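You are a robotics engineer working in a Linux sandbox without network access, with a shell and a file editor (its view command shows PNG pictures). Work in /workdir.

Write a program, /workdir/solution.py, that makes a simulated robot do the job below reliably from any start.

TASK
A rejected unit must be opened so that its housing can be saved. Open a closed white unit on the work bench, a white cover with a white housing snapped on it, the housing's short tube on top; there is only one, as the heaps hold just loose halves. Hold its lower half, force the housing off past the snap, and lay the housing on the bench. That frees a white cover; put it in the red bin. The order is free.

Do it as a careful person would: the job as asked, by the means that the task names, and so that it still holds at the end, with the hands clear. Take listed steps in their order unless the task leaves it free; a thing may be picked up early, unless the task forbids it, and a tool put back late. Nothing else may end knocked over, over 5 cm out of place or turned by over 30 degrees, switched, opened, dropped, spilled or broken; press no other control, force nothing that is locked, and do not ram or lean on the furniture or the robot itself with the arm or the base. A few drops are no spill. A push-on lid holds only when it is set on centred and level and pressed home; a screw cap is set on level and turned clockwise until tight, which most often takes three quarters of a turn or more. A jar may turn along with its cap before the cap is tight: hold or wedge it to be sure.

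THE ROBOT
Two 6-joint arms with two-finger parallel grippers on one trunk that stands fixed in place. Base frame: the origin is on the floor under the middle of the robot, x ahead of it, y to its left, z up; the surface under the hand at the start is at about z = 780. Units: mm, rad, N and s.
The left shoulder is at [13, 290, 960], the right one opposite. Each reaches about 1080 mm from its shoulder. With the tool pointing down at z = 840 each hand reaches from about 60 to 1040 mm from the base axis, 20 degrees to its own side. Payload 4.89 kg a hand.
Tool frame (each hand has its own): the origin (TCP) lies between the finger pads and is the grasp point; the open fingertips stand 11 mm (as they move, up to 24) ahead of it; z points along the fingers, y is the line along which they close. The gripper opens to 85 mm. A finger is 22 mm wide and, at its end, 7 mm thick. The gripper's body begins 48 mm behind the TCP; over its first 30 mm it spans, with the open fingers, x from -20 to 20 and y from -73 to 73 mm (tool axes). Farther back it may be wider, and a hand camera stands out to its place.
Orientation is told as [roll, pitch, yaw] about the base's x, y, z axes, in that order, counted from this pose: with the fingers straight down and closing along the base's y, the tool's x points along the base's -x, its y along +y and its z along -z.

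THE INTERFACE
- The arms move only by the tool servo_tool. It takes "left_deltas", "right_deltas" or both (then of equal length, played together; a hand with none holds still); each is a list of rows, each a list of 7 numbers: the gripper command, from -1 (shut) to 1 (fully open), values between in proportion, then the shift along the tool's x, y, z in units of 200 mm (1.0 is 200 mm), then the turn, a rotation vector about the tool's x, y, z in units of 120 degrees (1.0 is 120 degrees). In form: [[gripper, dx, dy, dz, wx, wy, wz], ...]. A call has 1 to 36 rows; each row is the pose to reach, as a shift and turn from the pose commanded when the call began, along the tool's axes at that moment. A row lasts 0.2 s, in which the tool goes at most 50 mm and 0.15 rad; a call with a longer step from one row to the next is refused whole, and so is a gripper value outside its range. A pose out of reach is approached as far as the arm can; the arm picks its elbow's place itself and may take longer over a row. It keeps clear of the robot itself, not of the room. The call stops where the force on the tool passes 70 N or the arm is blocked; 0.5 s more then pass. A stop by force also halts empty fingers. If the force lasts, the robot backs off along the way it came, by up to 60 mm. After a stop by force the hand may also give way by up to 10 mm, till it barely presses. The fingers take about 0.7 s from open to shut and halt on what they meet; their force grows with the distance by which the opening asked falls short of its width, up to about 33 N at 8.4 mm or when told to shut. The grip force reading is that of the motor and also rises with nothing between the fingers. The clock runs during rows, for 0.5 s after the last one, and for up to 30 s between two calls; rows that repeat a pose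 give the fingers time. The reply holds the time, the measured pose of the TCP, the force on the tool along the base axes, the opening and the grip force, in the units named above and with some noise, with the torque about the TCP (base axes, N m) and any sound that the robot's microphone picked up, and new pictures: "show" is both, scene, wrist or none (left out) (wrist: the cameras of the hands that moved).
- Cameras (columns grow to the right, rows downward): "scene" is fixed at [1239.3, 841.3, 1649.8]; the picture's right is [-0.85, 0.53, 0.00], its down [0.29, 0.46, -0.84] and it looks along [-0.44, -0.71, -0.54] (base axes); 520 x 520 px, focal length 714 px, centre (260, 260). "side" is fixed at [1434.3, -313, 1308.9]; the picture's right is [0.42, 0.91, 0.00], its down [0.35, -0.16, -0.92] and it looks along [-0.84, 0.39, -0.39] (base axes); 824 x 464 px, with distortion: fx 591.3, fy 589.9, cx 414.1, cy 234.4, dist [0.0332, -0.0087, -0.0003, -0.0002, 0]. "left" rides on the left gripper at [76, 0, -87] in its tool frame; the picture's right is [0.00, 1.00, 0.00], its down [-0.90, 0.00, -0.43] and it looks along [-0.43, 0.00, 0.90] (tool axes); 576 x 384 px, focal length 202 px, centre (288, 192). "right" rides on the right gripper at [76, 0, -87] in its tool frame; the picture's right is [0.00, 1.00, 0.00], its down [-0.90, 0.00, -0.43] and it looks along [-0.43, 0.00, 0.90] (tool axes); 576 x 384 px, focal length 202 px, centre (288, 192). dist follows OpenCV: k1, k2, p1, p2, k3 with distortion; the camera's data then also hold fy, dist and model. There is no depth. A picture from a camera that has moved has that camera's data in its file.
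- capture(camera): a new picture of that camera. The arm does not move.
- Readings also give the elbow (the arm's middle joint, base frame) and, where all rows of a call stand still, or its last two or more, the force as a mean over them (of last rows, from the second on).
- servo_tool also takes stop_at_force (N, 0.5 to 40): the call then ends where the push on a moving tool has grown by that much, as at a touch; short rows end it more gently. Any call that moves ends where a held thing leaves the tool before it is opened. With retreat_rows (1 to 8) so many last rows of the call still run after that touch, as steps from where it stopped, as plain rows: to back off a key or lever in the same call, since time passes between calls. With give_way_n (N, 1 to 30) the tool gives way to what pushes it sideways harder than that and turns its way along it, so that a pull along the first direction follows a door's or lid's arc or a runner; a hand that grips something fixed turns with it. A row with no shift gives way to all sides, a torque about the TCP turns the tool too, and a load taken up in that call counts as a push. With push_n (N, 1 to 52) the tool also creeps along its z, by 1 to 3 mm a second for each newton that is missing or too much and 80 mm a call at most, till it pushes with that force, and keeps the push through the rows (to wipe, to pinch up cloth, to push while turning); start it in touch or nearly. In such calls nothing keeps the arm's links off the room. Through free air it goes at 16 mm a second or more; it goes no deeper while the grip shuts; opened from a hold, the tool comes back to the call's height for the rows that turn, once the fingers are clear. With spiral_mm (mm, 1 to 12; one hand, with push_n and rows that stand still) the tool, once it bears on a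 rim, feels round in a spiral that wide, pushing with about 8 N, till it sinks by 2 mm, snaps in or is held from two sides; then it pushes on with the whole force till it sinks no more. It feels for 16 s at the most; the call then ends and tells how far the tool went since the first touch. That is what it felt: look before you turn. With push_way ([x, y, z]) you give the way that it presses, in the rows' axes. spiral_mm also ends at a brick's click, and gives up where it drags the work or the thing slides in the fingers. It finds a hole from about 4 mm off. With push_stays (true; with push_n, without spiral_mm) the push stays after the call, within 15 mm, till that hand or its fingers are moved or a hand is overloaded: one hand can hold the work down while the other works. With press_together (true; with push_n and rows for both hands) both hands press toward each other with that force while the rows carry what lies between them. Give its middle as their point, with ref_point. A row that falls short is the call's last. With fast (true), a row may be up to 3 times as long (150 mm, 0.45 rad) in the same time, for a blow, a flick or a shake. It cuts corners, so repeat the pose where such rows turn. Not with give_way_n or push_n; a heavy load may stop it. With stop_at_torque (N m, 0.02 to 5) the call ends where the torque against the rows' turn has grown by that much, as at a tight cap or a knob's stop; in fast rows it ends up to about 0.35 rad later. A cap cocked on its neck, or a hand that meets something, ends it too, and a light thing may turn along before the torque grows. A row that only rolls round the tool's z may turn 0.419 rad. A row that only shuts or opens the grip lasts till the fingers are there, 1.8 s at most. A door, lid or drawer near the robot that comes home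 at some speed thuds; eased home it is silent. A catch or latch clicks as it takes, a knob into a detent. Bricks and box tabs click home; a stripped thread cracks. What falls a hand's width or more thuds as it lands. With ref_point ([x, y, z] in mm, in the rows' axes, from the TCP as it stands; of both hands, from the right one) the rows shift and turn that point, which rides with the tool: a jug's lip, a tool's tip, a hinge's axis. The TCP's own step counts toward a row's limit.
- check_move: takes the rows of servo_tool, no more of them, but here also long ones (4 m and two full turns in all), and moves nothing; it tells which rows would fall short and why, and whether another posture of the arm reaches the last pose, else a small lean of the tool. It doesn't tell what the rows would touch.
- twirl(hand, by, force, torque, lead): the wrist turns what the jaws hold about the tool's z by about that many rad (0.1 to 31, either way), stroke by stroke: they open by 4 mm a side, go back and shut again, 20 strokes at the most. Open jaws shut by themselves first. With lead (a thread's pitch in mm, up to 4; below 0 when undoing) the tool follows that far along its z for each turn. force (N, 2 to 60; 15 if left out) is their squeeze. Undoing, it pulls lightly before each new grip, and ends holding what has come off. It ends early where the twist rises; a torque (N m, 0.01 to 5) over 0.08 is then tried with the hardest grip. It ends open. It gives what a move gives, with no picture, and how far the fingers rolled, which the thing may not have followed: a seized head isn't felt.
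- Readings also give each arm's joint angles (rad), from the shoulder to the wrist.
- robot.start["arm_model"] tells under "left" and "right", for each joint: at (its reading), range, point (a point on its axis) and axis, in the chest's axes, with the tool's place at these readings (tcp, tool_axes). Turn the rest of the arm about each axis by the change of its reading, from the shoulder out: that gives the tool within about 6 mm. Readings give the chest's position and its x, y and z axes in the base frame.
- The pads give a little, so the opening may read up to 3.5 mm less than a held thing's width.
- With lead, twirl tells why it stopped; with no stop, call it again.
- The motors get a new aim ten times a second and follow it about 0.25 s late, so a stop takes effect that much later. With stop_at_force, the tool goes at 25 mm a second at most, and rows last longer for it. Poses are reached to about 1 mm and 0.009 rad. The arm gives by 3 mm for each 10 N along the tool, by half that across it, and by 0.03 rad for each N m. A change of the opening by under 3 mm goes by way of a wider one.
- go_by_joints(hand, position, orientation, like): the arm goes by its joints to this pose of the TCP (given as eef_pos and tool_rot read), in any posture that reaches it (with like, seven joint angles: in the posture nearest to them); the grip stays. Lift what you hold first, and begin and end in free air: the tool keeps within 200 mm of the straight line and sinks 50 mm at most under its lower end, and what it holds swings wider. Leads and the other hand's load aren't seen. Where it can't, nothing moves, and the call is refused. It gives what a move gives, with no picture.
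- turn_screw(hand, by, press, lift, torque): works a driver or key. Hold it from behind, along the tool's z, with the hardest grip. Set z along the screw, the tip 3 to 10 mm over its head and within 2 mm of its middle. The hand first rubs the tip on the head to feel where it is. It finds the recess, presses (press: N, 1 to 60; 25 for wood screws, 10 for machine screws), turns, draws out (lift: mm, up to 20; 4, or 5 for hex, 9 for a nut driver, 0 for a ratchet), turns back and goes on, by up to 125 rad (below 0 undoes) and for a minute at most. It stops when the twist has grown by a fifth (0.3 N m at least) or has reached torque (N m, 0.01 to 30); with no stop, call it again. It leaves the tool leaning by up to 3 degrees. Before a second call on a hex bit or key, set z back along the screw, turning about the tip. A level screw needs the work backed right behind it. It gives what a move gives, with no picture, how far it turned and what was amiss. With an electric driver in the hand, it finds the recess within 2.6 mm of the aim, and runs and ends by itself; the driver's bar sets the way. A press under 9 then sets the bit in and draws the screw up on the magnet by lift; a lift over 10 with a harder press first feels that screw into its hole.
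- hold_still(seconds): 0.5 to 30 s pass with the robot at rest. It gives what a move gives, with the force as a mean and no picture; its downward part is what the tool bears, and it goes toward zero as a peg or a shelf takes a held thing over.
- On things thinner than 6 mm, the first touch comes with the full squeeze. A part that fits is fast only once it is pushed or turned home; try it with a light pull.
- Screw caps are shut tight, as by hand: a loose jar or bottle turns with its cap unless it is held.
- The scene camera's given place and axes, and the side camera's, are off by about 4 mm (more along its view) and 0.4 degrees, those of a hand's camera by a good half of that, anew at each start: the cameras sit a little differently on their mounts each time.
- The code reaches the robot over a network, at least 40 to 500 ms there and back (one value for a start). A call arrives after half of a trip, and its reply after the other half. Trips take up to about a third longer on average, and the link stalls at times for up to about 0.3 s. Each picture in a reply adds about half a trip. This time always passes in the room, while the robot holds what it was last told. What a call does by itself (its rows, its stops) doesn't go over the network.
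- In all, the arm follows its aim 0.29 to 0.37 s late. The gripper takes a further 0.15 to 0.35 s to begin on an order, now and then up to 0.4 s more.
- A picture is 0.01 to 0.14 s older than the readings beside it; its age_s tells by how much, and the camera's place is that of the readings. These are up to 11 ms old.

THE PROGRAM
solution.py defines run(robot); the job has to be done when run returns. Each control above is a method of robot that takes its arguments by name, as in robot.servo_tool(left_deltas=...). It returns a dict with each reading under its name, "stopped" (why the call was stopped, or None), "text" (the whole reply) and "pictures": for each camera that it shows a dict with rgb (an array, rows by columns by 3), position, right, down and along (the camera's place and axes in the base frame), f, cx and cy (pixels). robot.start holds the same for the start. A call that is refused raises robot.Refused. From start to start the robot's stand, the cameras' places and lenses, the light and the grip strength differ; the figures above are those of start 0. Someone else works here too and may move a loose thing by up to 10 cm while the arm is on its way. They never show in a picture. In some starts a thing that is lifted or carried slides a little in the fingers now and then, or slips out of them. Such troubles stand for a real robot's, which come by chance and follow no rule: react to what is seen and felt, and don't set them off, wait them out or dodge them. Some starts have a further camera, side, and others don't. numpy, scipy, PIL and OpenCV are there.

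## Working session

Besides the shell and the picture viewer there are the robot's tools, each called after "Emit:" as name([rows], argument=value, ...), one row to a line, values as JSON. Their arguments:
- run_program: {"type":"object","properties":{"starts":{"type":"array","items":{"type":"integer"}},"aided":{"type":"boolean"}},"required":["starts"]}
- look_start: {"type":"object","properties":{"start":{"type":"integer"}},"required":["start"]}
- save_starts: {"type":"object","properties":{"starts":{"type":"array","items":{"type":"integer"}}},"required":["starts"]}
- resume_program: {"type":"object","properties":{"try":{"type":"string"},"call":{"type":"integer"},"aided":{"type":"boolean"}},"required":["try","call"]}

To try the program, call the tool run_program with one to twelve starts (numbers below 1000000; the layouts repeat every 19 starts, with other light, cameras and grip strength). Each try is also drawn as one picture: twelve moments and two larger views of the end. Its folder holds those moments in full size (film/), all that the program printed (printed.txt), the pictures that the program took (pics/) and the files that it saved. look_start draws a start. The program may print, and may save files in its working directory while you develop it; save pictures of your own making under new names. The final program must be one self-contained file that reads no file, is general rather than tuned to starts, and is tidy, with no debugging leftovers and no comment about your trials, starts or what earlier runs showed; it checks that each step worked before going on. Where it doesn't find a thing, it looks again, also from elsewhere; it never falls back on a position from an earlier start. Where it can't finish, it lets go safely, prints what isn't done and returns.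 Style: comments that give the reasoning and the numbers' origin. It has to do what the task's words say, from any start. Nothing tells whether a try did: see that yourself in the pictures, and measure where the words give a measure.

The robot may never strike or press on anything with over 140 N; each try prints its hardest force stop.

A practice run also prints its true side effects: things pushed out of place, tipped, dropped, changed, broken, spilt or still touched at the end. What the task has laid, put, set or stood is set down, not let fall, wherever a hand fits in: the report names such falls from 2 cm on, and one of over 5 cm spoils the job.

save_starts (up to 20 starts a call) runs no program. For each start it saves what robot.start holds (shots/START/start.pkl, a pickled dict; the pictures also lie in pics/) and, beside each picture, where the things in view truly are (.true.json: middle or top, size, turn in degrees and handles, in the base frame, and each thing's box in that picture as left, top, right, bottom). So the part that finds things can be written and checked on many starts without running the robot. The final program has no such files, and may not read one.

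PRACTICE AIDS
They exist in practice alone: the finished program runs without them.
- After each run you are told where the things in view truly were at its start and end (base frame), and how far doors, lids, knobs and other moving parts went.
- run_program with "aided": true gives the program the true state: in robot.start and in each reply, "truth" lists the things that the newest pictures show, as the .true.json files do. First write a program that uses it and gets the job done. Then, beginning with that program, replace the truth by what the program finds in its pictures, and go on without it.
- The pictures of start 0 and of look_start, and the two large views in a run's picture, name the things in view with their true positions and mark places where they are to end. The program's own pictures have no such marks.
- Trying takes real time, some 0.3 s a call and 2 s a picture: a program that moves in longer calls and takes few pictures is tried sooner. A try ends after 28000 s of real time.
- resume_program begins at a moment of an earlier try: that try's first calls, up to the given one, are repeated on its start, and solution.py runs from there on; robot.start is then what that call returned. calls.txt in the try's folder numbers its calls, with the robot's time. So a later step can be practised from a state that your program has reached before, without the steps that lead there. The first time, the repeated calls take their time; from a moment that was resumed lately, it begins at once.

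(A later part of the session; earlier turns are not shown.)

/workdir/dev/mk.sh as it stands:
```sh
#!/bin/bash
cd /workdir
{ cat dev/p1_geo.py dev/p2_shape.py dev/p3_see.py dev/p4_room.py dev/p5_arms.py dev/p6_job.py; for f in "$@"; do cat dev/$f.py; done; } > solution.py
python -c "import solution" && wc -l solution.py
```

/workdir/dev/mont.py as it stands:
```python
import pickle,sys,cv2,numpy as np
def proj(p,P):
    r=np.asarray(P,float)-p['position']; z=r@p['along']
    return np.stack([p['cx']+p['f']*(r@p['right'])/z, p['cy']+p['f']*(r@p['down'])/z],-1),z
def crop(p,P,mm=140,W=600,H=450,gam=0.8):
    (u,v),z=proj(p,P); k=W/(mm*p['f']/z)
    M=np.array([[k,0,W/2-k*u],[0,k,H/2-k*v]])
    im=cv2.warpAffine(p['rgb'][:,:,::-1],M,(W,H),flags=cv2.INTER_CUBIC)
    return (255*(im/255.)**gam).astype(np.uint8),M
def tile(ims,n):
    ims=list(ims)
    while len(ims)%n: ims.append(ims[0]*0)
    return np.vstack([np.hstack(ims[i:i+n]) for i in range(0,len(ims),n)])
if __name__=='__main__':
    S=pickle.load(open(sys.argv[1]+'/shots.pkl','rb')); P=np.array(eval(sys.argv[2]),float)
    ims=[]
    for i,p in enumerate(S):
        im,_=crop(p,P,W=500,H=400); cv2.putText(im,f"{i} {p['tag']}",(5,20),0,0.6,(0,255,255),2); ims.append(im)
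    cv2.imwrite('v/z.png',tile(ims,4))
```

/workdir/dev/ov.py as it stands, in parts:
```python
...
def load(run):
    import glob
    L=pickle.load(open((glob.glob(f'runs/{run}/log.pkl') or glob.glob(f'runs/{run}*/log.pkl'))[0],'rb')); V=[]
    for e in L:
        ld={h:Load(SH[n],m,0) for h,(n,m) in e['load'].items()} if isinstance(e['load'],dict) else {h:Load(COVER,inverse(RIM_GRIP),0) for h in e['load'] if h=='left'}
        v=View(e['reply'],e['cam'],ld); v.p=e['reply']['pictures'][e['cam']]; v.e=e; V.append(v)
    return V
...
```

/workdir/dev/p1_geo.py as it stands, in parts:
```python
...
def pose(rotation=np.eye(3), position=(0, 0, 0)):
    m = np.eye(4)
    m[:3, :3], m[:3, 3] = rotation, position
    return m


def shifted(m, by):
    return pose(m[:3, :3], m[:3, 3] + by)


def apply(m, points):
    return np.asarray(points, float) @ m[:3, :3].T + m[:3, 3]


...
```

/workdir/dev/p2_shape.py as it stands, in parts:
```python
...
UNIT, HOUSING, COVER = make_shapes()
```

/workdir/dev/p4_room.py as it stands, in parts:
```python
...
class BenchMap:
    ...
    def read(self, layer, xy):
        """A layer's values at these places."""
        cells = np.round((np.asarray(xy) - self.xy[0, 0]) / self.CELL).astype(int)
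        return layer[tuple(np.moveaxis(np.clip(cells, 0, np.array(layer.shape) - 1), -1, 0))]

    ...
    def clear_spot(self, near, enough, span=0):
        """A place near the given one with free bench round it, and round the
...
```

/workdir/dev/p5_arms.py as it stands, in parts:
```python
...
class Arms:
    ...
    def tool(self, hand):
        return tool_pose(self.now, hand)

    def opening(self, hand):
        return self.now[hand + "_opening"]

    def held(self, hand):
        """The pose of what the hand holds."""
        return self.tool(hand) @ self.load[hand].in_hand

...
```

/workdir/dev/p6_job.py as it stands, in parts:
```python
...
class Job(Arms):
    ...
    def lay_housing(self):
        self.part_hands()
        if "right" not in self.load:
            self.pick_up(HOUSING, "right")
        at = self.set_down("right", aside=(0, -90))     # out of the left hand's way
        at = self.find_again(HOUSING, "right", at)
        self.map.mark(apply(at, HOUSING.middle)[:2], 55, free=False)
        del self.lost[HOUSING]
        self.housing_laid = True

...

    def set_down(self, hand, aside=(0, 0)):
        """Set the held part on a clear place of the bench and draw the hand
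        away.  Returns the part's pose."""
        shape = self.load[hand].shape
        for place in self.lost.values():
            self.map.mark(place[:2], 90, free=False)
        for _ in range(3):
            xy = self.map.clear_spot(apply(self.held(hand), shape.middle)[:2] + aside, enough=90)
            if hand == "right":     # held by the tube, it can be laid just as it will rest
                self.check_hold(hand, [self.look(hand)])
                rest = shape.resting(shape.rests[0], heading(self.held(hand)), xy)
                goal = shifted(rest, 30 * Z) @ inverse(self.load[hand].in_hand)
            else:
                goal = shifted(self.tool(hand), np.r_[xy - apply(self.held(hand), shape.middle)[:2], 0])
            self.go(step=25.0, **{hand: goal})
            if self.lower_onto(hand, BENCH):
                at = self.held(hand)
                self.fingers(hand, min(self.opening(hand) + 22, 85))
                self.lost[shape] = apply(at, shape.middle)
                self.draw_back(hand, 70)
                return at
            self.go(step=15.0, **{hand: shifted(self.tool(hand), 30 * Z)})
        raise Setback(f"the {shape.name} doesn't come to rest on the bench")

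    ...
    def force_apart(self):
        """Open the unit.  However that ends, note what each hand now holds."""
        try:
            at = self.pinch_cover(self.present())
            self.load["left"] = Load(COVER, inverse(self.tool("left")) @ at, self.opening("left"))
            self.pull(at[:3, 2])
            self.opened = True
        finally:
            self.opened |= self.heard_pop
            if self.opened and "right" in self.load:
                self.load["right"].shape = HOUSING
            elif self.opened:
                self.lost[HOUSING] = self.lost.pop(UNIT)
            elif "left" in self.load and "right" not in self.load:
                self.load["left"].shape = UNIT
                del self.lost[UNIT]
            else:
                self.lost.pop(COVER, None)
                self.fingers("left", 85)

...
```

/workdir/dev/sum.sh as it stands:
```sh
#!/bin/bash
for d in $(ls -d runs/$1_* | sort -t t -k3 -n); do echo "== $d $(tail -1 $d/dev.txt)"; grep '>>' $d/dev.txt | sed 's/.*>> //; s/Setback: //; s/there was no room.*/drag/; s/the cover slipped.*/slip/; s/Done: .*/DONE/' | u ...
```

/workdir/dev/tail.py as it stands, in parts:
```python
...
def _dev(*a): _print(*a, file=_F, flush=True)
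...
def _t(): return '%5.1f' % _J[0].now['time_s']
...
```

```bash
cd /workdir && dev/sum.sh 022
```

```text
== runs/022_start0 time 184.2
 forced x2; DONE;
== runs/022_start1 time 263.5
 forced x2; slip; forced; DONE;
== runs/022_start2 time 311.9
 forced x2; slip; forced; the housing slipped out of the right hand; DONE;
== runs/022_start3 time 272.4
 forced x3; slip; forced; DONE;
== runs/022_start4 time 189.3
 forced x2; DONE;
== runs/022_start5 time 305.9
 forced x3; the housing slipped out of the right hand; DONE;
```

```bash
cd /workdir && for s in 0 1 2 3 4 5; do echo == $s; grep -e DROP -e hover -e lost -e lower_onto runs/022_start$s/dev.txt | cut -c1-120; done
```

```text
== 0
 14.3 hover unit [ 642.2 -147.7  805.3] n[13.4 16.6 97.7] u[ 99.1  -1.3 -13.4]
 63.1 DROP housing [622.6 -78.7 849.2]
 91.2 lower_onto left True -1.5
121.5 hover housing [620.4 -42.3 797.4] n[ -0.3  -0.2 100. ] u[ 98.9 -15.1   0.3]
137.0 DROP housing [ 619.9 -131.7  827.4]
154.5 hover housing [620.8 -93.8 797.5] n[ -0.5  -0.2 100. ] u[ 98.8 -15.5   0.5]
172.2 lower_onto right True 0.5
== 1
 18.8 hover unit [ 594.6 -148.7  805.2] n[13.4 16.1 97.8] u[ 99.1  -1.5 -13.3]
 37.8 DROP unit [581.9 -15.4 843.2]
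 62.4 hover unit [590.4 -41.7 805.2] n[10.4 18.6 97.7] u[ 96.9  20.1 -14.1]
127.2 DROP housing [ 572.3 -115.2  806.6]
148.8 lost {'housing': array([ 572.3, -115.2,  806.6]), 'cover': array([883.9, 113.9, 907.7])} stopped in row 13 (left h
184.2 hover housing [ 572.4 -117.3  797.6] n[ -0.5  -0.5 100. ] u[99.6  9.4  0.6]
202.8 DROP housing [ 573.8 -208.6  828.6]
226.0 hover housing [ 573.6 -155.   797.5] n[ -0.6  -0.3 100. ] u[99.3 12.1  0.6]
248.9 lower_onto right True -2.8
== 2
 14.2 hover unit [ 544.1 -144.4  805.2] n[14.6 15.9 97.6] u[ 98.9  -1.2 -14.6]
 30.2 DROP unit [527.8   5.1 847.1]
 51.9 hover unit [531.3 -17.2 805.2] n[12.8 17.  97.7] u[ 98.9   5.2 -13.9]
104.2 DROP housing [ 511.8 -115.7  826.9]
121.8 lost {'housing': array([ 511.8, -115.7,  826.9]), 'cover': array([743.6, 112.7, 903.9])} stopped in row 8 (left ha
149.6 hover cover [643.2 153.4 788.8] n[ 9.1 15.5 98.4] u[ 98.6  12.5 -11.1]
185.3 lower_onto left True -4.1
215.1 hover housing [516.3 -83.6 797.7] n[  0.5  -0.7 100. ] u[100.    0.8  -0.5]
230.8 DROP housing [ 516.6 -171.3  827.2]
248.7 hover housing [ 517.5 -158.3  797.7] n[  0.2  -0.9 100. ] u[100.    1.6  -0.2]
260.5 lost {'cover': array([843.9, 128.5, 792.5]), 'housing': array([ 517.1, -158.3,  826.3])} None
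279.9 hover housing [ 517.9 -158.   797.4] n[  0.3  -0.2 100. ] u[99.4 10.8 -0.3]
298.8 lower_onto right True 3.9
== 3
 13.7 hover unit [ 642.8 -147.7  805.3] n[14.1 16.3 97.6] u[ 99.   -1.4 -14.1]
 38.7 DROP unit [628.    8.4 846.8]
 66.0 hover unit [626.1  52.3 805.1] n[10.  18.3 97.8] u[ 97.1  19.6 -13.6]
 81.8 DROP unit [597.4  21.4 841.3]
103.2 hover unit [607.8  48.7 805.2] n[ 7.8 19.5 97.8] u[ 94.4  30.1 -13.6]
152.6 DROP housing [ 571.6 -111.9  807.3]
175.0 lost {'housing': array([ 571.6, -111.9,  807.3]), 'cover': array([959.3, 142.1, 867.9])} stopped in row 5 (left ha
203.1 hover housing [ 572.4 -112.3  797.6] n[ -0.5  -0.6 100. ] u[100.   -0.7   0.5]
222.2 DROP housing [ 573.2 -201.3  792.4]
241.6 hover housing [ 572.4 -201.1  797.6] n[ -0.3  -0.8 100. ] u[100.   -0.5   0.3]
260.0 lower_onto right True 0.1
== 4
 16.0 hover unit [ 594.4 -150.   805.2] n[13.9 16.1 97.7] u[ 99.   -1.2 -13.9]
 66.2 DROP housing [579.6 -88.4 842. ]
 92.8 lower_onto left True -0.5
123.6 hover housing [582.2 -54.2 797.6] n[ -0.8  -0.4 100. ] u[ 98.7 -15.9   0.7]
137.8 DROP housing [ 584.4 -121.8  825.8]
157.7 hover housing [584.5 -68.4 797.9] n[ -1.1  -1.  100. ] u[ 98.6 -16.5   0.9]
177.3 lower_onto right True -3.3
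== 5
 16.7 hover unit [ 543.  -148.5  805.1] n[13.7 15.6 97.8] u[ 99.1  -0.9 -13.7]
 33.8 DROP unit [531.7 -32.2 841.8]
 57.2 hover unit [535.  -58.1 805.2] n[12.8 17.1 97.7] u[ 98.6   8.2 -14.3]
122.5 DROP housing [ 516.5 -112.   828.5]
156.3 lower_onto left True -0.9
193.4 hover housing [ 517.2 -103.3  797.6] n[ -0.1  -0.8 100. ] u[100.   -1.    0.1]
209.1 DROP housing [ 516.5 -170.8  827.9]
230.3 hover housing [ 518.8 -130.   797.8] n[  0.6  -0.9 100. ] u[100.   -1.9  -0.6]
246.5 lost {'cover': array([865.9, 152.6, 824.3]), 'housing': array([ 519.4, -219.9,  827.9])} None
268.1 hover housing [ 518.7 -185.2  797.5] n[ -0.1  -0.6 100. ] u[99.9 -4.9  0.1]
291.2 lower_onto right True 1.8
```

```bash
cd /workdir && python - <<'E'
s=open('dev/p6_job.py').read()
s=s.replace('''        at = self.set_down("right", aside=(0, -90))     # out of the left hand's way
''','''        at = self.set_down("right", y=-110)     # out of the left hand's way
''')
s=s.replace('''    def set_down(self, hand, aside=(0, 0)):
        """Set the held part on a clear place of the bench and draw the hand
        away.  Returns the part's pose."""
        shape = self.load[hand].shape
''','''    def set_down(self, hand, y=None):
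        """Set the held part on a clear place of the bench, near the given y or
        else just below, and draw the hand away.  Returns the part's pose."""
        shape = self.load[hand].shape
        near = apply(self.held(hand), shape.middle)[:2]
        near[1] = near[1] if y is None else y
''')
s=s.replace('''            xy = self.map.clear_spot(apply(self.held(hand), shape.middle)[:2] + aside, enough=90)
''','''            xy = self.map.clear_spot(near, enough=90)
''')
s=s.replace('''            self.opened |= self.heard_pop
            if self.opened and "right" in self.load:
''','''            self.opened |= self.heard_pop
            if self.opened and "left" not in self.load:
                self.lost.setdefault(COVER, self.tool("right")[:3, 3])
            if self.opened and "right" in self.load:
''')
open('dev/p6_job.py','w').write(s)
E
cat > dev/fault.py <<'E'

def print(*a): _dev(_t(), '>>', *a)
import os as _os
_CASES = CASES
def _next():
    for k in range(100):
        try: _os.close(_os.open(f'/tmp/fault_{TAG}_{k}', _os.O_CREAT | _os.O_EXCL)); return k
        except FileExistsError: pass
_run2 = run
def run(robot):
    case = _CASES[_next() % len(_CASES)]; _dev('CASE', case, _os.getcwd())
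    kind, arg = case; once = [True]
    def first():
        r = once[0]; once[0] = False; return r
    if kind == 'pinch':
        i0 = Job.__init__
        def i1(self, robot): i0(self, robot); self.pinch_shift = np.array(arg, float)
        Job.__init__ = i1
    if kind == 'letgo':
        p0 = Job.pull
        def p1(self, n):
            if first():
                self.now = self.robot.servo_tool(**{arg + '_deltas': [[2 * (self.opening(arg) + 8) / 85 - 1] + [0] * 6] * 3})
                if arg == 'right':
                    self.now = self.robot.servo_tool(right_deltas=[[-0.2, 0, 0, -k * 0.05, 0, 0, 0] for k in (1, 2, 3, 3)])
                else:
                    self.now = self.robot.servo_tool(left_deltas=[[0.8, 0, 0, -k * 0.08, 0, 0, 0] for k in (1, 2, 3, 3)])
            return p0(self, n)
        Job.pull = p1
    if kind == 'find':
        f0 = Job.find
        Job.find = lambda self, s, h: shifted(f0(self, s, h), np.array(arg) * first())
    if kind == 'hover':
        h0 = Job.hover
        Job.hover = lambda self, s, h, at: shifted(h0(self, s, h, at), np.array(arg) * first())
    if kind == 'bin':
        b0 = Job.see_bin
        def b1(self):
            b0(self)
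            if first(): self.bin = shifted(self.bin, arg)
        Job.see_bin = b1
    _run2(robot)
E
sed "s/= CASES/= [('pinch',(0,0,4)),('pinch',(0,0,-4)),('letgo','right'),('letgo','left'),('find',(-60,70,0)),('hover',(20,-15,0)),('hover',(-60,60,0)),('bin',(-50,-80,0)),('bin',(40,80,0)),('pinch',(0,-5,0))]/; s/{TAG}/a/" dev/fault.py > dev/fault1.py; dev/mk.sh tail fault1; rm -f dev.txt
```

```text
1297 solution.py
```

Emit:
run_program(starts=[0,1,2,3,4,5,6,7,8,9], aided=true)

```text
start 0: the program ran to its end; ended at 127 s after 76 calls; force stops 0; side effects: none; picture: runs/023_start0/film.png
truly, at the start (base frame, mm): plastic cover middle [641.0, -157.0, 789.0], turned -89.0 degrees; reject bin middle [950.0, 115.0, 842.0], turned -90.0 degrees; spray bottle trigger middle [820.0, -354.0, 1005.0], turned to -0.0 degrees (shut 0.0, open 20.0); plastic housing middle [645.0, -147.0, 814.0], turned -89.0 degrees
truly, at the end (base frame, mm): plastic cover middle [982.0, 116.0, 794.0], turned 83.0 degrees; reject bin middle [950.0, 115.0, 842.0], turned -90.0 degrees; plastic housing middle [629.0, -112.0, 797.0], turned -91.0 degrees; spray bottle trigger middle [820.0, -354.0, 1005.0], turned to -0.0 degrees (shut 0.0, open 20.0)
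truly, parts that move: spray bottle trigger turns from 0 (shut) to 20 (open) degrees: -0 at the start, -0 to -0 on the way, -0 at the end; ink pad lid turns from 180 (shut) to 0 (open) degrees: -0 at the start, -0 to -0 on the way, -0 at the end

start 1: the program ran to its end; ended at 141 s after 69 calls; force stops 0; side effects: none; picture: runs/023_start1/film.png
truly, at the start (base frame, mm): plastic cover middle [591.0, -157.0, 789.0], turned -89.0 degrees; reject bin middle [900.0, 115.0, 842.0], turned -90.0 degrees; spray bottle trigger middle [770.0, -354.0, 1005.0], turned to -0.0 degrees (shut 0.0, open 20.0); plastic cover middle [805.0, 367.0, 805.0], turned -71.0 degrees; plastic housing middle [595.0, -147.0, 814.0], turned -89.0 degrees
truly, at the end (base frame, mm): plastic cover middle [897.0, 88.0, 794.0], turned 86.0 degrees; reject bin middle [900.0, 115.0, 842.0], turned -90.0 degrees; spray bottle trigger middle [770.0, -354.0, 1005.0], turned to -0.0 degrees (shut 0.0, open 20.0); plastic housing middle [579.0, -113.0, 797.0], turned -90.0 degrees; spray bottle middle [770.0, -390.0, 915.0], turned -90.0 degrees
truly, parts that move: spray bottle trigger turns from 0 (shut) to 20 (open) degrees: -0 at the start, -0 to -0 on the way, -0 at the end; ink pad lid turns from 180 (shut) to 0 (open) degrees: -0 at the start, -0 to -0 on the way, -0 at the end

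start 2: the program ran to its end; ended at 151 s after 84 calls; force stops 0; side effects: none; picture: runs/023_start2/film.png
truly, at the start (base frame, mm): plastic cover middle [541.0, -157.0, 789.0], turned -89.0 degrees; reject bin middle [850.0, 115.0, 842.0], turned -90.0 degrees; spray bottle trigger middle [720.0, -353.0, 1005.0], turned to -0.0 degrees (shut 0.0, open 20.0); plastic housing middle [545.0, -147.0, 814.0], turned -89.0 degrees; spray bottle middle [720.0, -390.0, 915.0], turned -90.0 degrees
truly, at the end (base frame, mm): plastic cover middle [876.0, 109.0, 794.0], turned 83.0 degrees; reject bin middle [850.0, 115.0, 842.0], turned -90.0 degrees; spray bottle trigger middle [720.0, -353.0, 1005.0], turned to -0.0 degrees (shut 0.0, open 20.0); plastic housing middle [526.0, -114.0, 797.0], turned -85.0 degrees; spray bottle middle [720.0, -390.0, 915.0], turned -90.0 degrees
truly, parts that move: spray bottle trigger turns from 0 (shut) to 20 (open) degrees: -0 at the start, -0 to -0 on the way, -0 at the end; ink pad lid turns from 180 (shut) to 0 (open) degrees: -0 at the start, -0 to -0 on the way, -0 at the end

start 3: the program ran to its end; ended at 131 s after 80 calls; force stops 0; side effects: belt cover was dropped, not set down; plastic cover was let fall 10 cm into its place; picture: runs/023_start3/film.png
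truly, at the start (base frame, mm): plastic cover middle [641.0, -157.0, 789.0], turned -89.0 degrees; reject bin middle [950.0, 115.0, 842.0], turned -90.0 degrees; spray bottle trigger middle [820.0, -354.0, 1005.0], turned to -0.0 degrees (shut 0.0, open 20.0)
truly, at the end (base frame, mm): plastic cover middle [936.0, 90.0, 794.0], turned 86.0 degrees; reject bin middle [950.0, 115.0, 842.0], turned -90.0 degrees; plastic housing middle [610.0, -113.0, 797.0], turned -90.0 degrees; spray bottle trigger middle [820.0, -354.0, 1005.0], turned to -0.0 degrees (shut 0.0, open 20.0)
truly, parts that move: spray bottle trigger turns from 0 (shut) to 20 (open) degrees: -0 at the start, -0 to -0 on the way, -0 at the end; ink pad lid turns from 180 (shut) to 0 (open) degrees: -0 at the start, -0 to -0 on the way, -0 at the end

start 4: the program ran to its end; ended at 123 s after 75 calls; force stops 0; side effects: none; picture: runs/023_start4/film.png
truly, at the start (base frame, mm): plastic cover middle [591.0, -157.0, 789.0], turned -89.0 degrees; reject bin middle [900.0, 115.0, 842.0], turned -90.0 degrees; spray bottle trigger middle [770.0, -353.0, 1005.0], turned to -0.0 degrees (shut 0.0, open 20.0); plastic housing middle [595.0, -147.0, 814.0], turned -89.0 degrees; spray bottle middle [770.0, -390.0, 915.0], turned -90.0 degrees; ink pad middle [779.0, -250.0, 784.0], turned -90.0 degrees; lot card middle [785.0, -105.0, 781.0], turned -87.0 degrees; empty tape core middle [730.0, 0.0, 785.0], turned -90.0 degrees
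truly, at the end (base frame, mm): plastic cover middle [925.0, 113.0, 794.0], turned 83.0 degrees; reject bin middle [900.0, 115.0, 842.0], turned -90.0 degrees; spray bottle trigger middle [770.0, -353.0, 1005.0], turned to -0.0 degrees (shut 0.0, open 20.0); plastic housing middle [575.0, -112.0, 797.0], turned -91.0 degrees; spray bottle middle [770.0, -390.0, 915.0], turned -90.0 degrees
truly, parts that move: spray bottle trigger turns from 0 (shut) to 20 (open) degrees: -0 at the start, -0 to -0 on the way, -0 at the end; ink pad lid turns from 180 (shut) to 0 (open) degrees: -0 at the start, -0 to -0 on the way, -0 at the end; top bench drawer unit drawer slides from 0 (shut) to 455 (open) mm: 0 at the start, 0 to 0 on the way, 0 at the end

start 5: the program ran to its end; ended at 156 s after 75 calls; force stops 0; side effects: none; picture: runs/023_start5/film.png
truly, at the start (base frame, mm): plastic cover middle [541.0, -157.0, 789.0], turned -89.0 degrees; reject bin middle [850.0, 115.0, 842.0], turned -90.0 degrees; spray bottle trigger middle [720.0, -353.0, 1005.0], turned to -0.0 degrees (shut 0.0, open 20.0); plastic housing middle [545.0, -147.0, 814.0], turned -89.0 degrees
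truly, at the end (base frame, mm): plastic cover middle [883.0, 109.0, 794.0], turned 85.0 degrees; reject bin middle [850.0, 115.0, 842.0], turned -90.0 degrees; spray bottle trigger middle [720.0, -353.0, 1005.0], turned to -0.0 degrees (shut 0.0, open 20.0); plastic housing middle [528.0, -111.0, 797.0], turned -96.0 degrees; spray bottle middle [720.0, -390.0, 915.0], turned -90.0 degrees
truly, parts that move: spray bottle trigger turns from 0 (shut) to 20 (open) degrees: -0 at the start, -0 to -0 on the way, -0 at the end; ink pad lid turns from 180 (shut) to 0 (open) degrees: -0 at the start, -0 to -0 on the way, -0 at the end; top bench drawer unit drawer slides from 0 (shut) to 455 (open) mm: 0 at the start, 0 to 0 on the way, 0 at the end

start 6: the program ran to its end; ended at 174 s after 82 calls; force stops 0; side effects: none; picture: runs/023_start6/film.png
truly, at the start (base frame, mm): plastic cover middle [641.0, -157.0, 789.0], turned -89.0 degrees; reject bin middle [950.0, 115.0, 842.0], turned -90.0 degrees; spray bottle trigger middle [820.0, -353.0, 1005.0], turned to -0.0 degrees (shut 0.0, open 20.0); plastic housing middle [645.0, -147.0, 814.0], turned -89.0 degrees
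truly, at the end (base frame, mm): plastic cover middle [914.0, 87.0, 794.0], turned 80.0 degrees; reject bin middle [950.0, 115.0, 842.0], turned -90.0 degrees; plastic housing middle [607.0, -115.0, 797.0], turned -96.0 degrees; spray bottle trigger middle [820.0, -353.0, 1005.0], turned to -0.0 degrees (shut 0.0, open 20.0)
truly, parts that move: spray bottle trigger turns from 0 (shut) to 20 (open) degrees: -0 at the start, -0 to -0 on the way, -0 at the end; ink pad lid turns from 180 (shut) to 0 (open) degrees: -0 at the start, -0 to -0 on the way, -0 at the end; top bench drawer unit drawer slides from 0 (shut) to 455 (open) mm: 0 at the start, 0 to 0 on the way, 0 at the end

start 7: the program ran to its end; ended at 167 s after 91 calls; force stops 0; side effects: none; picture: runs/023_start7/film.png
truly, at the start (base frame, mm): plastic cover middle [591.0, -157.0, 789.0], turned -89.0 degrees; reject bin middle [900.0, 115.0, 842.0], turned -90.0 degrees; spray bottle trigger middle [770.0, -353.0, 1005.0], turned to -0.0 degrees (shut 0.0, open 20.0); plastic housing middle [595.0, -147.0, 814.0], turned -89.0 degrees; spray bottle middle [770.0, -390.0, 915.0], turned -90.0 degrees
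truly, at the end (base frame, mm): plastic cover middle [928.0, 107.0, 794.0], turned 84.0 degrees; reject bin middle [900.0, 115.0, 842.0], turned -90.0 degrees; spray bottle trigger middle [770.0, -353.0, 1005.0], turned to -0.0 degrees (shut 0.0, open 20.0); plastic housing middle [557.0, -112.0, 797.0], turned -89.0 degrees; spray bottle middle [770.0, -390.0, 915.0], turned -90.0 degrees
truly, parts that move: spray bottle trigger turns from 0 (shut) to 20 (open) degrees: -0 at the start, -0 to -0 on the way, -0 at the end; ink pad lid turns from 180 (shut) to 0 (open) degrees: -0 at the start, -0 to -0 on the way, -0 at the end

start 8: the program ran to its end; ended at 791 s after 364 calls; force stops 0; side effects: none; picture: runs/023_start8/film.png
truly, at the start (base frame, mm): plastic cover middle [541.0, -157.0, 789.0], turned -89.0 degrees; reject bin middle [850.0, 115.0, 842.0], turned -90.0 degrees; spray bottle trigger middle [720.0, -353.0, 1005.0], turned to -0.0 degrees (shut 0.0, open 20.0); plastic housing middle [545.0, -147.0, 814.0], turned -89.0 degrees; spray bottle middle [720.0, -390.0, 915.0], turned -90.0 degrees; ink pad middle [729.0, -250.0, 784.0], turned -90.0 degrees
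truly, at the end (base frame, mm): plastic cover middle [727.0, 109.0, 822.0], turned -84.0 degrees; reject bin middle [850.0, 115.0, 842.0], turned -90.0 degrees; spray bottle trigger middle [720.0, -353.0, 1005.0], turned to -0.0 degrees (shut 0.0, open 20.0); plastic housing middle [525.0, -112.0, 797.0], turned -98.0 degrees; spray bottle middle [720.0, -390.0, 915.0], turned -90.0 degrees
truly, parts that move: spray bottle trigger turns from 0 (shut) to 20 (open) degrees: -0 at the start, -0 to -0 on the way, -0 at the end; ink pad lid turns from 180 (shut) to 0 (open) degrees: -0 at the start, -0 to -0 on the way, -0 at the end; top bench drawer unit drawer slides from 0 (shut) to 455 (open) mm: 0 at the start, 0 to 0 on the way, 0 at the end

start 9: the program ran to its end; ended at 556 s after 206 calls; force stops 0; side effects: none; picture: runs/023_start9/film.png
truly, at the start (base frame, mm): plastic cover middle [641.0, -157.0, 789.0], turned -89.0 degrees; reject bin middle [950.0, 115.0, 842.0], turned -90.0 degrees; spray bottle trigger middle [820.0, -354.0, 1005.0], turned to -0.0 degrees (shut 0.0, open 20.0); plastic housing middle [645.0, -147.0, 814.0], turned -89.0 degrees; spray bottle middle [820.0, -390.0, 915.0], turned -90.0 degrees
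truly, at the end (base frame, mm): plastic cover middle [594.0, 14.0, 819.0], turned 69.0 degrees; reject bin middle [950.0, 115.0, 842.0], turned -90.0 degrees; spray bottle trigger middle [820.0, -354.0, 1005.0], turned to -0.0 degrees (shut 0.0, open 20.0); plastic housing middle [574.0, 14.0, 801.0], turned 69.0 degrees
truly, parts that move: spray bottle trigger turns from 0 (shut) to 20 (open) degrees: -0 at the start, -0 to -0 on the way, -0 at the end; ink pad lid turns from 180 (shut) to 0 (open) degrees: -0 at the start, -0 to -0 on the way, -0 at the end; top bench drawer unit drawer slides from 0 (shut) to 455 (open) mm: 0 at the start, 0 to 0 on the way, 0 at the end
```

```bash
cd /workdir && grep CASE runs/023_*/dev.txt; dev/sum.sh 023
```

```text
runs/023_start0/dev.txt:CASE ('bin', (40, 80, 0)) /workdir/runs/023_start0
runs/023_start1/dev.txt:CASE ('find', (-60, 70, 0)) /workdir/runs/023_start1
runs/023_start2/dev.txt:CASE ('hover', (20, -15, 0)) /workdir/runs/023_start2
runs/023_start3/dev.txt:CASE ('pinch', (0, 0, -4)) /workdir/runs/023_start3
runs/023_start4/dev.txt:CASE ('pinch', (0, 0, 4)) /workdir/runs/023_start4
runs/023_start5/dev.txt:CASE ('bin', (-50, -80, 0)) /workdir/runs/023_start5
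runs/023_start6/dev.txt:CASE ('pinch', (0, -5, 0)) /workdir/runs/023_start6
runs/023_start7/dev.txt:CASE ('letgo', 'left') /workdir/runs/023_start7
runs/023_start8/dev.txt:CASE ('hover', (-60, 60, 0)) /workdir/runs/023_start8
runs/023_start9/dev.txt:CASE ('letgo', 'right') /workdir/runs/023_start9
== runs/023_start0 time 127.3
 DONE;
== runs/023_start1 time 140.3
 slip; DONE;
== runs/023_start2 time 151.2
 something is in the right hand's way; DONE;
== runs/023_start3 time 130.8
 the fingers missed the cover's flat sides; slip; DONE;
== runs/023_start4 time 123.3
 DONE;
== runs/023_start5 time 156.0
 the bin is no longer where it was; slip; DONE;
== runs/023_start6 time 174.1
 the unit slipped out of the right hand; slip; DONE;
== runs/023_start7 time 167.2
 the snap didn't give; DONE;
== runs/023_start8 time 790.7
 the fingers missed the unit; slip x3; the cover is not to be seen x4; the cover is no longer where it was; the cover is not to be seen; the cover is no longer where it was; the cover is not to be seen x3; Not done: putting the cover in the red bin;
== runs/023_start9 time 555.5
 the unit sits badly in the fingers; taking it afresh; the unit slipped out of the right hand; the unit slipped out of the left hand; the unit is not to be seen x9; Not done: opening the unit, laying the housing on the bench, putting the cover in the red bin;
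```

```bash
cd /workdir && for s in 3 6 9; do echo == $s; grep -v search runs/023_start$s/dev.txt | grep -v -e white_in -e 'not to be seen'| cut -c1-170 ; done; echo == 8;  grep -v search runs/023_start8/dev.txt | grep -v -e white_in -e find_bin | cut -c1-170 | head -40
```

```text
== 3
CASE ('pinch', (0, 0, -4)) /workdir/runs/023_start3
 13.8 hover unit [ 642.7 -147.6  805.2] n[14.  15.9 97.7] u[ 99.   -1.5 -13.9]
 23.5 fingers right 25.5
 34.5 check_hold right True off [-1.2  1.4  1.6] rot [ 0.9  2.2 -0.4]
 49.9 fingers left 53.9
 52.9 >> Setback: the fingers missed the cover's flat sides
 60.3 check_hold right True off [-1.2  1.7  1.8] rot [ 0.7  2.3 -0.8]
 77.7 fingers left 64.5
 77.7 miss 1.9 tcp [  0.6   6.6 -51.3]
 82.8 pull pop True
 86.0 check_hold right True off [-0.9  1.9 -0.1] rot [ 0.8  1.  -0.7]
 93.6 pushed [608.2 112.6 847.4] [-0.2, 0.4, -0.2]
 93.6 lower_onto right True 0.2
105.9 find_bin v[9] [952.5 116.9] 2.4
107.8 plan_bin [  0.    0.  140.3] [  0.   24.  140.3] z[ 33.7  17.4 -92.5] x[-5.9 98.5 16.3]
111.6 check_hold left True off [-4.1 -1.3  0.3] rot [-0.2  1.8 -1.2]
111.6 find_bin v[10] [945.8 116.6] 0.4
111.6 plan_bin [  0.    0.  143.2] [  0.   24.  143.2] z[ 33.7  17.4 -92.5] x[-5.9 98.5 16.3]
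117.5 lost {'cover': array([883.9, 111.1, 906.4])} stopped in row 11 (left hand): the held thing left the tool; the commanded pose is now the measured one
117.5 >> Setback: the cover slipped out of the left hand
122.7 find_bin v[11] [946.5 116.5] -0.3
124.5 find_bin v[12] [947.9 115.5] 0.3
126.4 find_bin v[13] [949.3 114.9] 0.4
130.8 >> Done: housing on the bench, cover in the red bin.
time 130.8
== 6
CASE ('pinch', (0, -5, 0)) /workdir/runs/023_start6
 16.1 hover unit [ 646.2 -147.3  805.4] n[14.5 16.6 97.5] u[ 98.9  -1.2 -14.5]
 28.5 fingers right 25.6
 35.6 lost {'unit': array([632.2,   5.5, 848. ])} stopped in row 10 (right hand): the held thing left the tool; the commanded pose is now the measured one
 37.5 >> Setback: the unit slipped out of the right hand
 61.6 hover unit [640.4 -44.5 805.3] n[13.8 17.  97.6] u[ 99.    1.6 -14.3]
 71.1 fingers right 25.9
 84.2 check_hold right True off [-2.2 -1.5  2.8] rot [-0.4  1.8  0.5]
106.2 fingers left 64.1
106.2 miss 3.0 tcp [ -1.    4.4 -47.1]
112.6 pull pop True
116.5 check_hold right True off [-2.3 -2.   2.9] rot [1.  1.4 0.3]
126.1 pushed [610.7 111.  848.3] [0.1, -0.1, -0.3]
126.1 lower_onto right True -2.3
140.2 find_bin v[10] [957.5 115.7] 3.6
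142.9 plan_bin [  0.   0. 137.] [  0.  24. 137.] z[ 33.7  17.4 -92.5] x[-5.9 98.5 16.3]
147.6 check_hold left True off [ 0.5 -0.3 -1. ] rot [-0.4  1.2 -0.2]
147.6 find_bin v[11] [953.6 116.7] -0.6
147.6 plan_bin [  0.    0.  140.9] [  0.   24.  140.9] z[ 33.7  17.4 -92.5] x[-5.9 98.5 16.3]
155.9 lost {'cover': array([959.5, 116.4, 904.4])} stopped in row 13 (left hand): the held thing left the tool; the commanded pose is now the measured one
155.9 >> Setback: the cover slipped out of the left hand
163.0 find_bin v[12] [948.7 116. ] 0.1
165.9 find_bin v[13] [951.1 114.9] 1.1
169.0 find_bin v[14] [950.5 113.6] 0.2
174.1 >> Done: housing on the bench, cover in the red bin.
time 174.1
== 9
CASE ('letgo', 'right') /workdir/runs/023_start9
 18.9 hover unit [ 642.2 -145.6  805.1] n[13.2 16.1 97.8] u[ 99.1  -1.  -13.3]
 31.2 fingers right 25.6
 43.9 check_hold right True off [ 2.4  0.7 13.3] rot [-0.6 -0.3 -1.8]
 49.2 check_hold right True off [ 3.1  0.8 11.7] rot [-1.  -1.  -1.7]
 58.9 pushed [594.1 158.  956.2] [0.6, -1.4, 0.7]
 58.9 lower_onto right True 0.2
 65.0 >> Setback: the unit sits badly in the fingers; taking it afresh
 86.5 hover unit [596.8  12.  805.1] n[12.6 16.7 97.8] u[ 99.    3.7 -13.4]
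 98.5 fingers right 25.5
111.5 check_hold right True off [0.5 1.  1.1] rot [-0.   1.1 -0.8]
134.2 fingers left 64.0
134.2 miss 0.5 tcp [  0.5   9.7 -47.6]
139.5 lost {'unit': array([579.4, -19.9, 872.3])} None
139.5 >> Setback: the unit slipped out of the right hand
144.5 lost {'unit': array([578. ,  89.6, 857.1])} stopped in row 6 (left hand): the held thing left the tool; the commanded pose is now the measured one
144.5 >> Setback: the unit slipped out of the left hand
555.5 >> Not done: opening the unit, laying the housing on the bench, putting the cover in the red bin
time 555.5
== 8
CASE ('hover', (-60, 60, 0)) /workdir/runs/023_start8
 17.6 hover unit [ 546.6 -148.3  805.3] n[13.4 17.1 97.6] u[ 99.1  -0.4 -13.5]
 27.6 fingers right 0.2
 31.5 >> Setback: the fingers missed the unit
 53.2 hover unit [ 546.4 -148.6  805.1] n[13.9 15.7 97.8] u[ 99.   -0.5 -14. ]
 63.2 fingers right 25.6
 75.2 check_hold right True off [-2.2 -1.   1.2] rot [ 1.1  3.3 -0.1]
 95.8 fingers left 64.1
 95.8 miss 1.1 tcp [ -1.    9.3 -47.4]
100.2 pull pop True
104.5 lost {'cover': array([530.6,  97.1, 841.9])} stopped in row 6 (left hand): the held thing left the tool; the commanded pose is now the measured one
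104.5 >> Setback: the cover slipped out of the left hand
104.5 check_hold right True off [-1.7 -0.9  1.9] rot [3.1 1.4 0.1]
113.2 pushed [529.8 113.1 851.3] [0.1, -0.3, 0.3]
113.2 lower_onto right True -1.5
151.8 hover cover [536.4 124.9 788.7] n[ 9.9 14.7 98.4] u[ 98.9   9.2 -11.3]
151.8 flats_grasp [535.4 139.2 798.3] z[   0.    0. -100.]
163.2 fingers left 63.7
166.3 plan_bin [-10.   12.  117.9] [-10.   27.  117.9] z[ 33.   25.9 -90.8] x[-8.9 96.6 24.3]
169.3 check_hold left True off [-5.7  0.3 27.1] rot [   3.1 -116.2   -0.3]
169.3 plan_bin [-10.   15.  119.2] [-10.   21.  119.2] z[ 17.1  17.4 -97. ] x[-3.  98.5 17.1]
175.1 lost {'cover': array([708.1, 110.2, 881.1])} stopped in row 7 (left hand): the held thing left the tool; the commanded pose is now the measured one
175.1 >> Setback: the cover slipped out of the left hand
208.2 hover cover [593.9 136.2 788.8] n[15.   9.7 98.4] u[ 95.5 -27.1 -11.9]
208.2 flats_grasp [598.1 149.9 798.3] z[   0.    0. -100.]
219.5 fingers left 64.1
222.8 plan_bin [-10.   12.  117.9] [-10.   27.  117.9] z[ 33.   25.9 -90.8] x[-8.9 96.6 24.3]
226.0 check_hold left True off [-8.4  0.8 25.8] rot [  -1.5 -129.     5.6]
226.0 plan_bin [  0.   12.  121.9] [  0.   30.  121.9] z[ 33.   25.9 -90.8] x[-8.9 96.6 24.3]
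232.5 lost {'cover': array([806.2, 108.2, 884.6])} stopped in row 12 (left hand): the held thing left the tool; the commanded pose is now the measured one
232.5 >> Setback: the cover slipped out of the left hand
283.7 >> Setback: the cover is not to be seen
346.1 >> Setback: the cover is not to be seen
405.5 >> Setback: the cover is not to be seen
464.9 >> Setback: the cover is not to be seen
509.4 >> Setback: the cover is no longer where it was
561.4 >> Setback: the cover is not to be seen
605.3 >> Setback: the cover is no longer where it was
659.0 >> Setback: the cover is not to be seen
718.6 >> Setback: the cover is not to be seen
```

View /workdir/runs/023_start8/film.png

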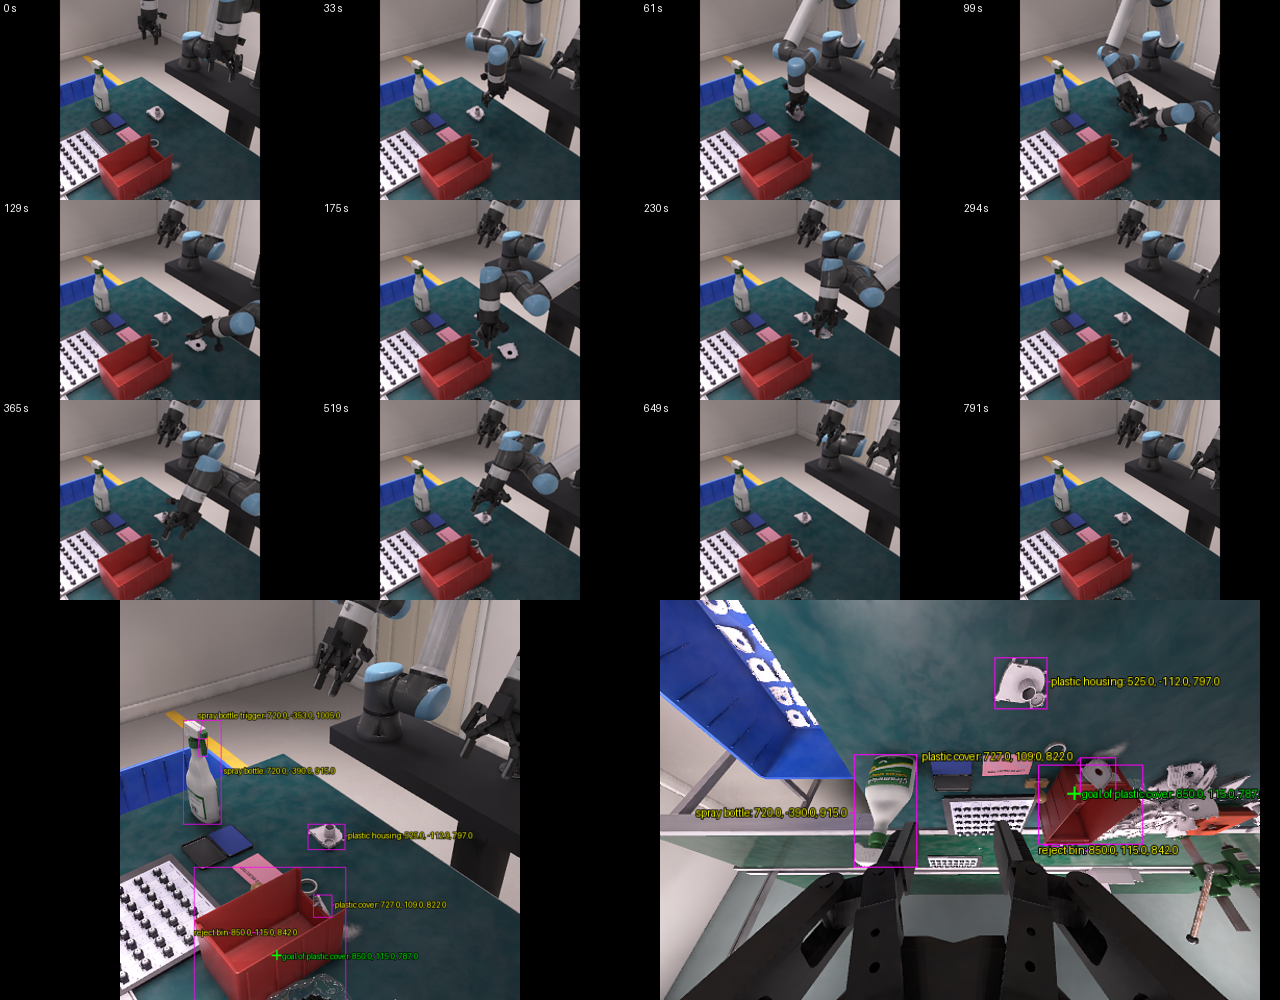

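```bash
cd /workdir && echo right; cat runs/0{13,14,15,17,20,21,22,23}_*/dev.txt | grep 'check_hold right' | sed 's/.*off \[//; s/\].*//' | awk '{print int($3/2+0.5)*2}' | sort -n | uniq -c | tr '\n' ';'; echo; echo left-rim; cat runs/0{13,14,15,17,20,21,22,23}_*/dev.txt | grep 'check_hold left' | sed 's/.*off \[//; s/\] rot \[/ /; s/\]//' | awk '$5<40 && $5>-40 && $4<40 && $4>-40 {print int($3+0.5)}' | sort -n | uniq -c | tr '\n' ';'; echo; for d in runs/0{13,14,15,17,20,21,22,23}_*; do n=$(grep -c 'slipped out' $d/dev.txt); [ $n -gt 0 ] && echo -n "${d#runs/}:$(grep 'slipped out' $d/dev.txt | sed 's/.*the \(.\)[a-z]* slipped.*/\1/' | tr -d '\n') "; done; echo; ls -d runs/0{13,14,15,17,20,21,22,23}_* | wc -l; grep search runs/023_start8/dev.txt | awk '$1>232 && $1<290' | cut -c1-150; python - <<'E'
import sys; sys.path.insert(0,'dev')
from ov import *
V=load('023_start8'); print([(k,v.camera,int(v.e['reply']['time_s'])) for k,v in enumerate(V)][18:40])
V=load('023_start9'); print([(k,v.camera,int(v.e['reply']['time_s'])) for k,v in enumerate(V)][8:24])
E
```

```text
right
      3 -2;     44 0;     40 2;     21 4;      2 6;      1 8;      1 10;      3 12;      1 14;
left-rim
      1 -4;      1 -1;      7 0;      5 1;      7 2;      7 3;     10 4;      1 6;      1 8;
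013_start10:c 013_start11:cc 013_start12:c 017_start27:c 017_start29:c 020_start2:h 021_start12:c 021_start3:c 021_start6:cc 021_start9:cc 022_start1:c 022_start2:ch 022_start3:c 022_start5:h 023_start1:c 023_start3:c 023_start5:c 023_start6:uc 023_start8:ccc 023_start9:uu 
50
[(18, 'left', 191), (19, 'right', 191), (20, 'left', 208), (21, 'left', 226), (22, 'left', 239), (23, 'left', 241), (24, 'left', 244), (25, 'left', 249), (26, 'right', 249), (27, 'left', 259), (28, 'left', 265), (29, 'right', 265), (30, 'left', 273), (31, 'right', 273), (32, 'left', 283), (33, 'right', 283), (34, 'left', 299), (35, 'left', 301), (36, 'left', 304), (37, 'left', 310), (38, 'right', 310), (39, 'left', 321)]
[(8, 'right', 86), (9, 'left', 111), (10, 'right', 111), (11, 'left', 154), (12, 'right', 154), (13, 'right', 164), (14, 'left', 171), (15, 'right', 171), (16, 'left', 180), (17, 'right', 180), (18, 'left', 190), (19, 'right', 190), (20, 'left', 201), (21, 'right', 201), (22, 'right', 210), (23, 'left', 216)]
```

```bash
cd /workdir && python - <<'E'
import sys; sys.path.insert(0,'dev')
from ov import *
V=load('023_start8'); ims=[]
for k in (22,23,24,25,27,28,30,32):
    im,M=crop(V[k].p,np.array([727,109,822.]),mm=220,W=400,H=340,gam=0.7); cv2.putText(im,str(k),(5,20),0,0.6,(0,255,255),2); ims.append(im)
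V=load('023_start9')
for k in (11,12,13,16):
    im,M=crop(V[k].p,np.array([584,14,810.]),mm=160,W=400,H=340,gam=0.7); cv2.putText(im,str(k),(5,20),0,0.6,(0,255,255),2); ims.append(im)
cv2.imwrite('v/z.png',tile(ims,4))
E
```

```text
(no output)
```

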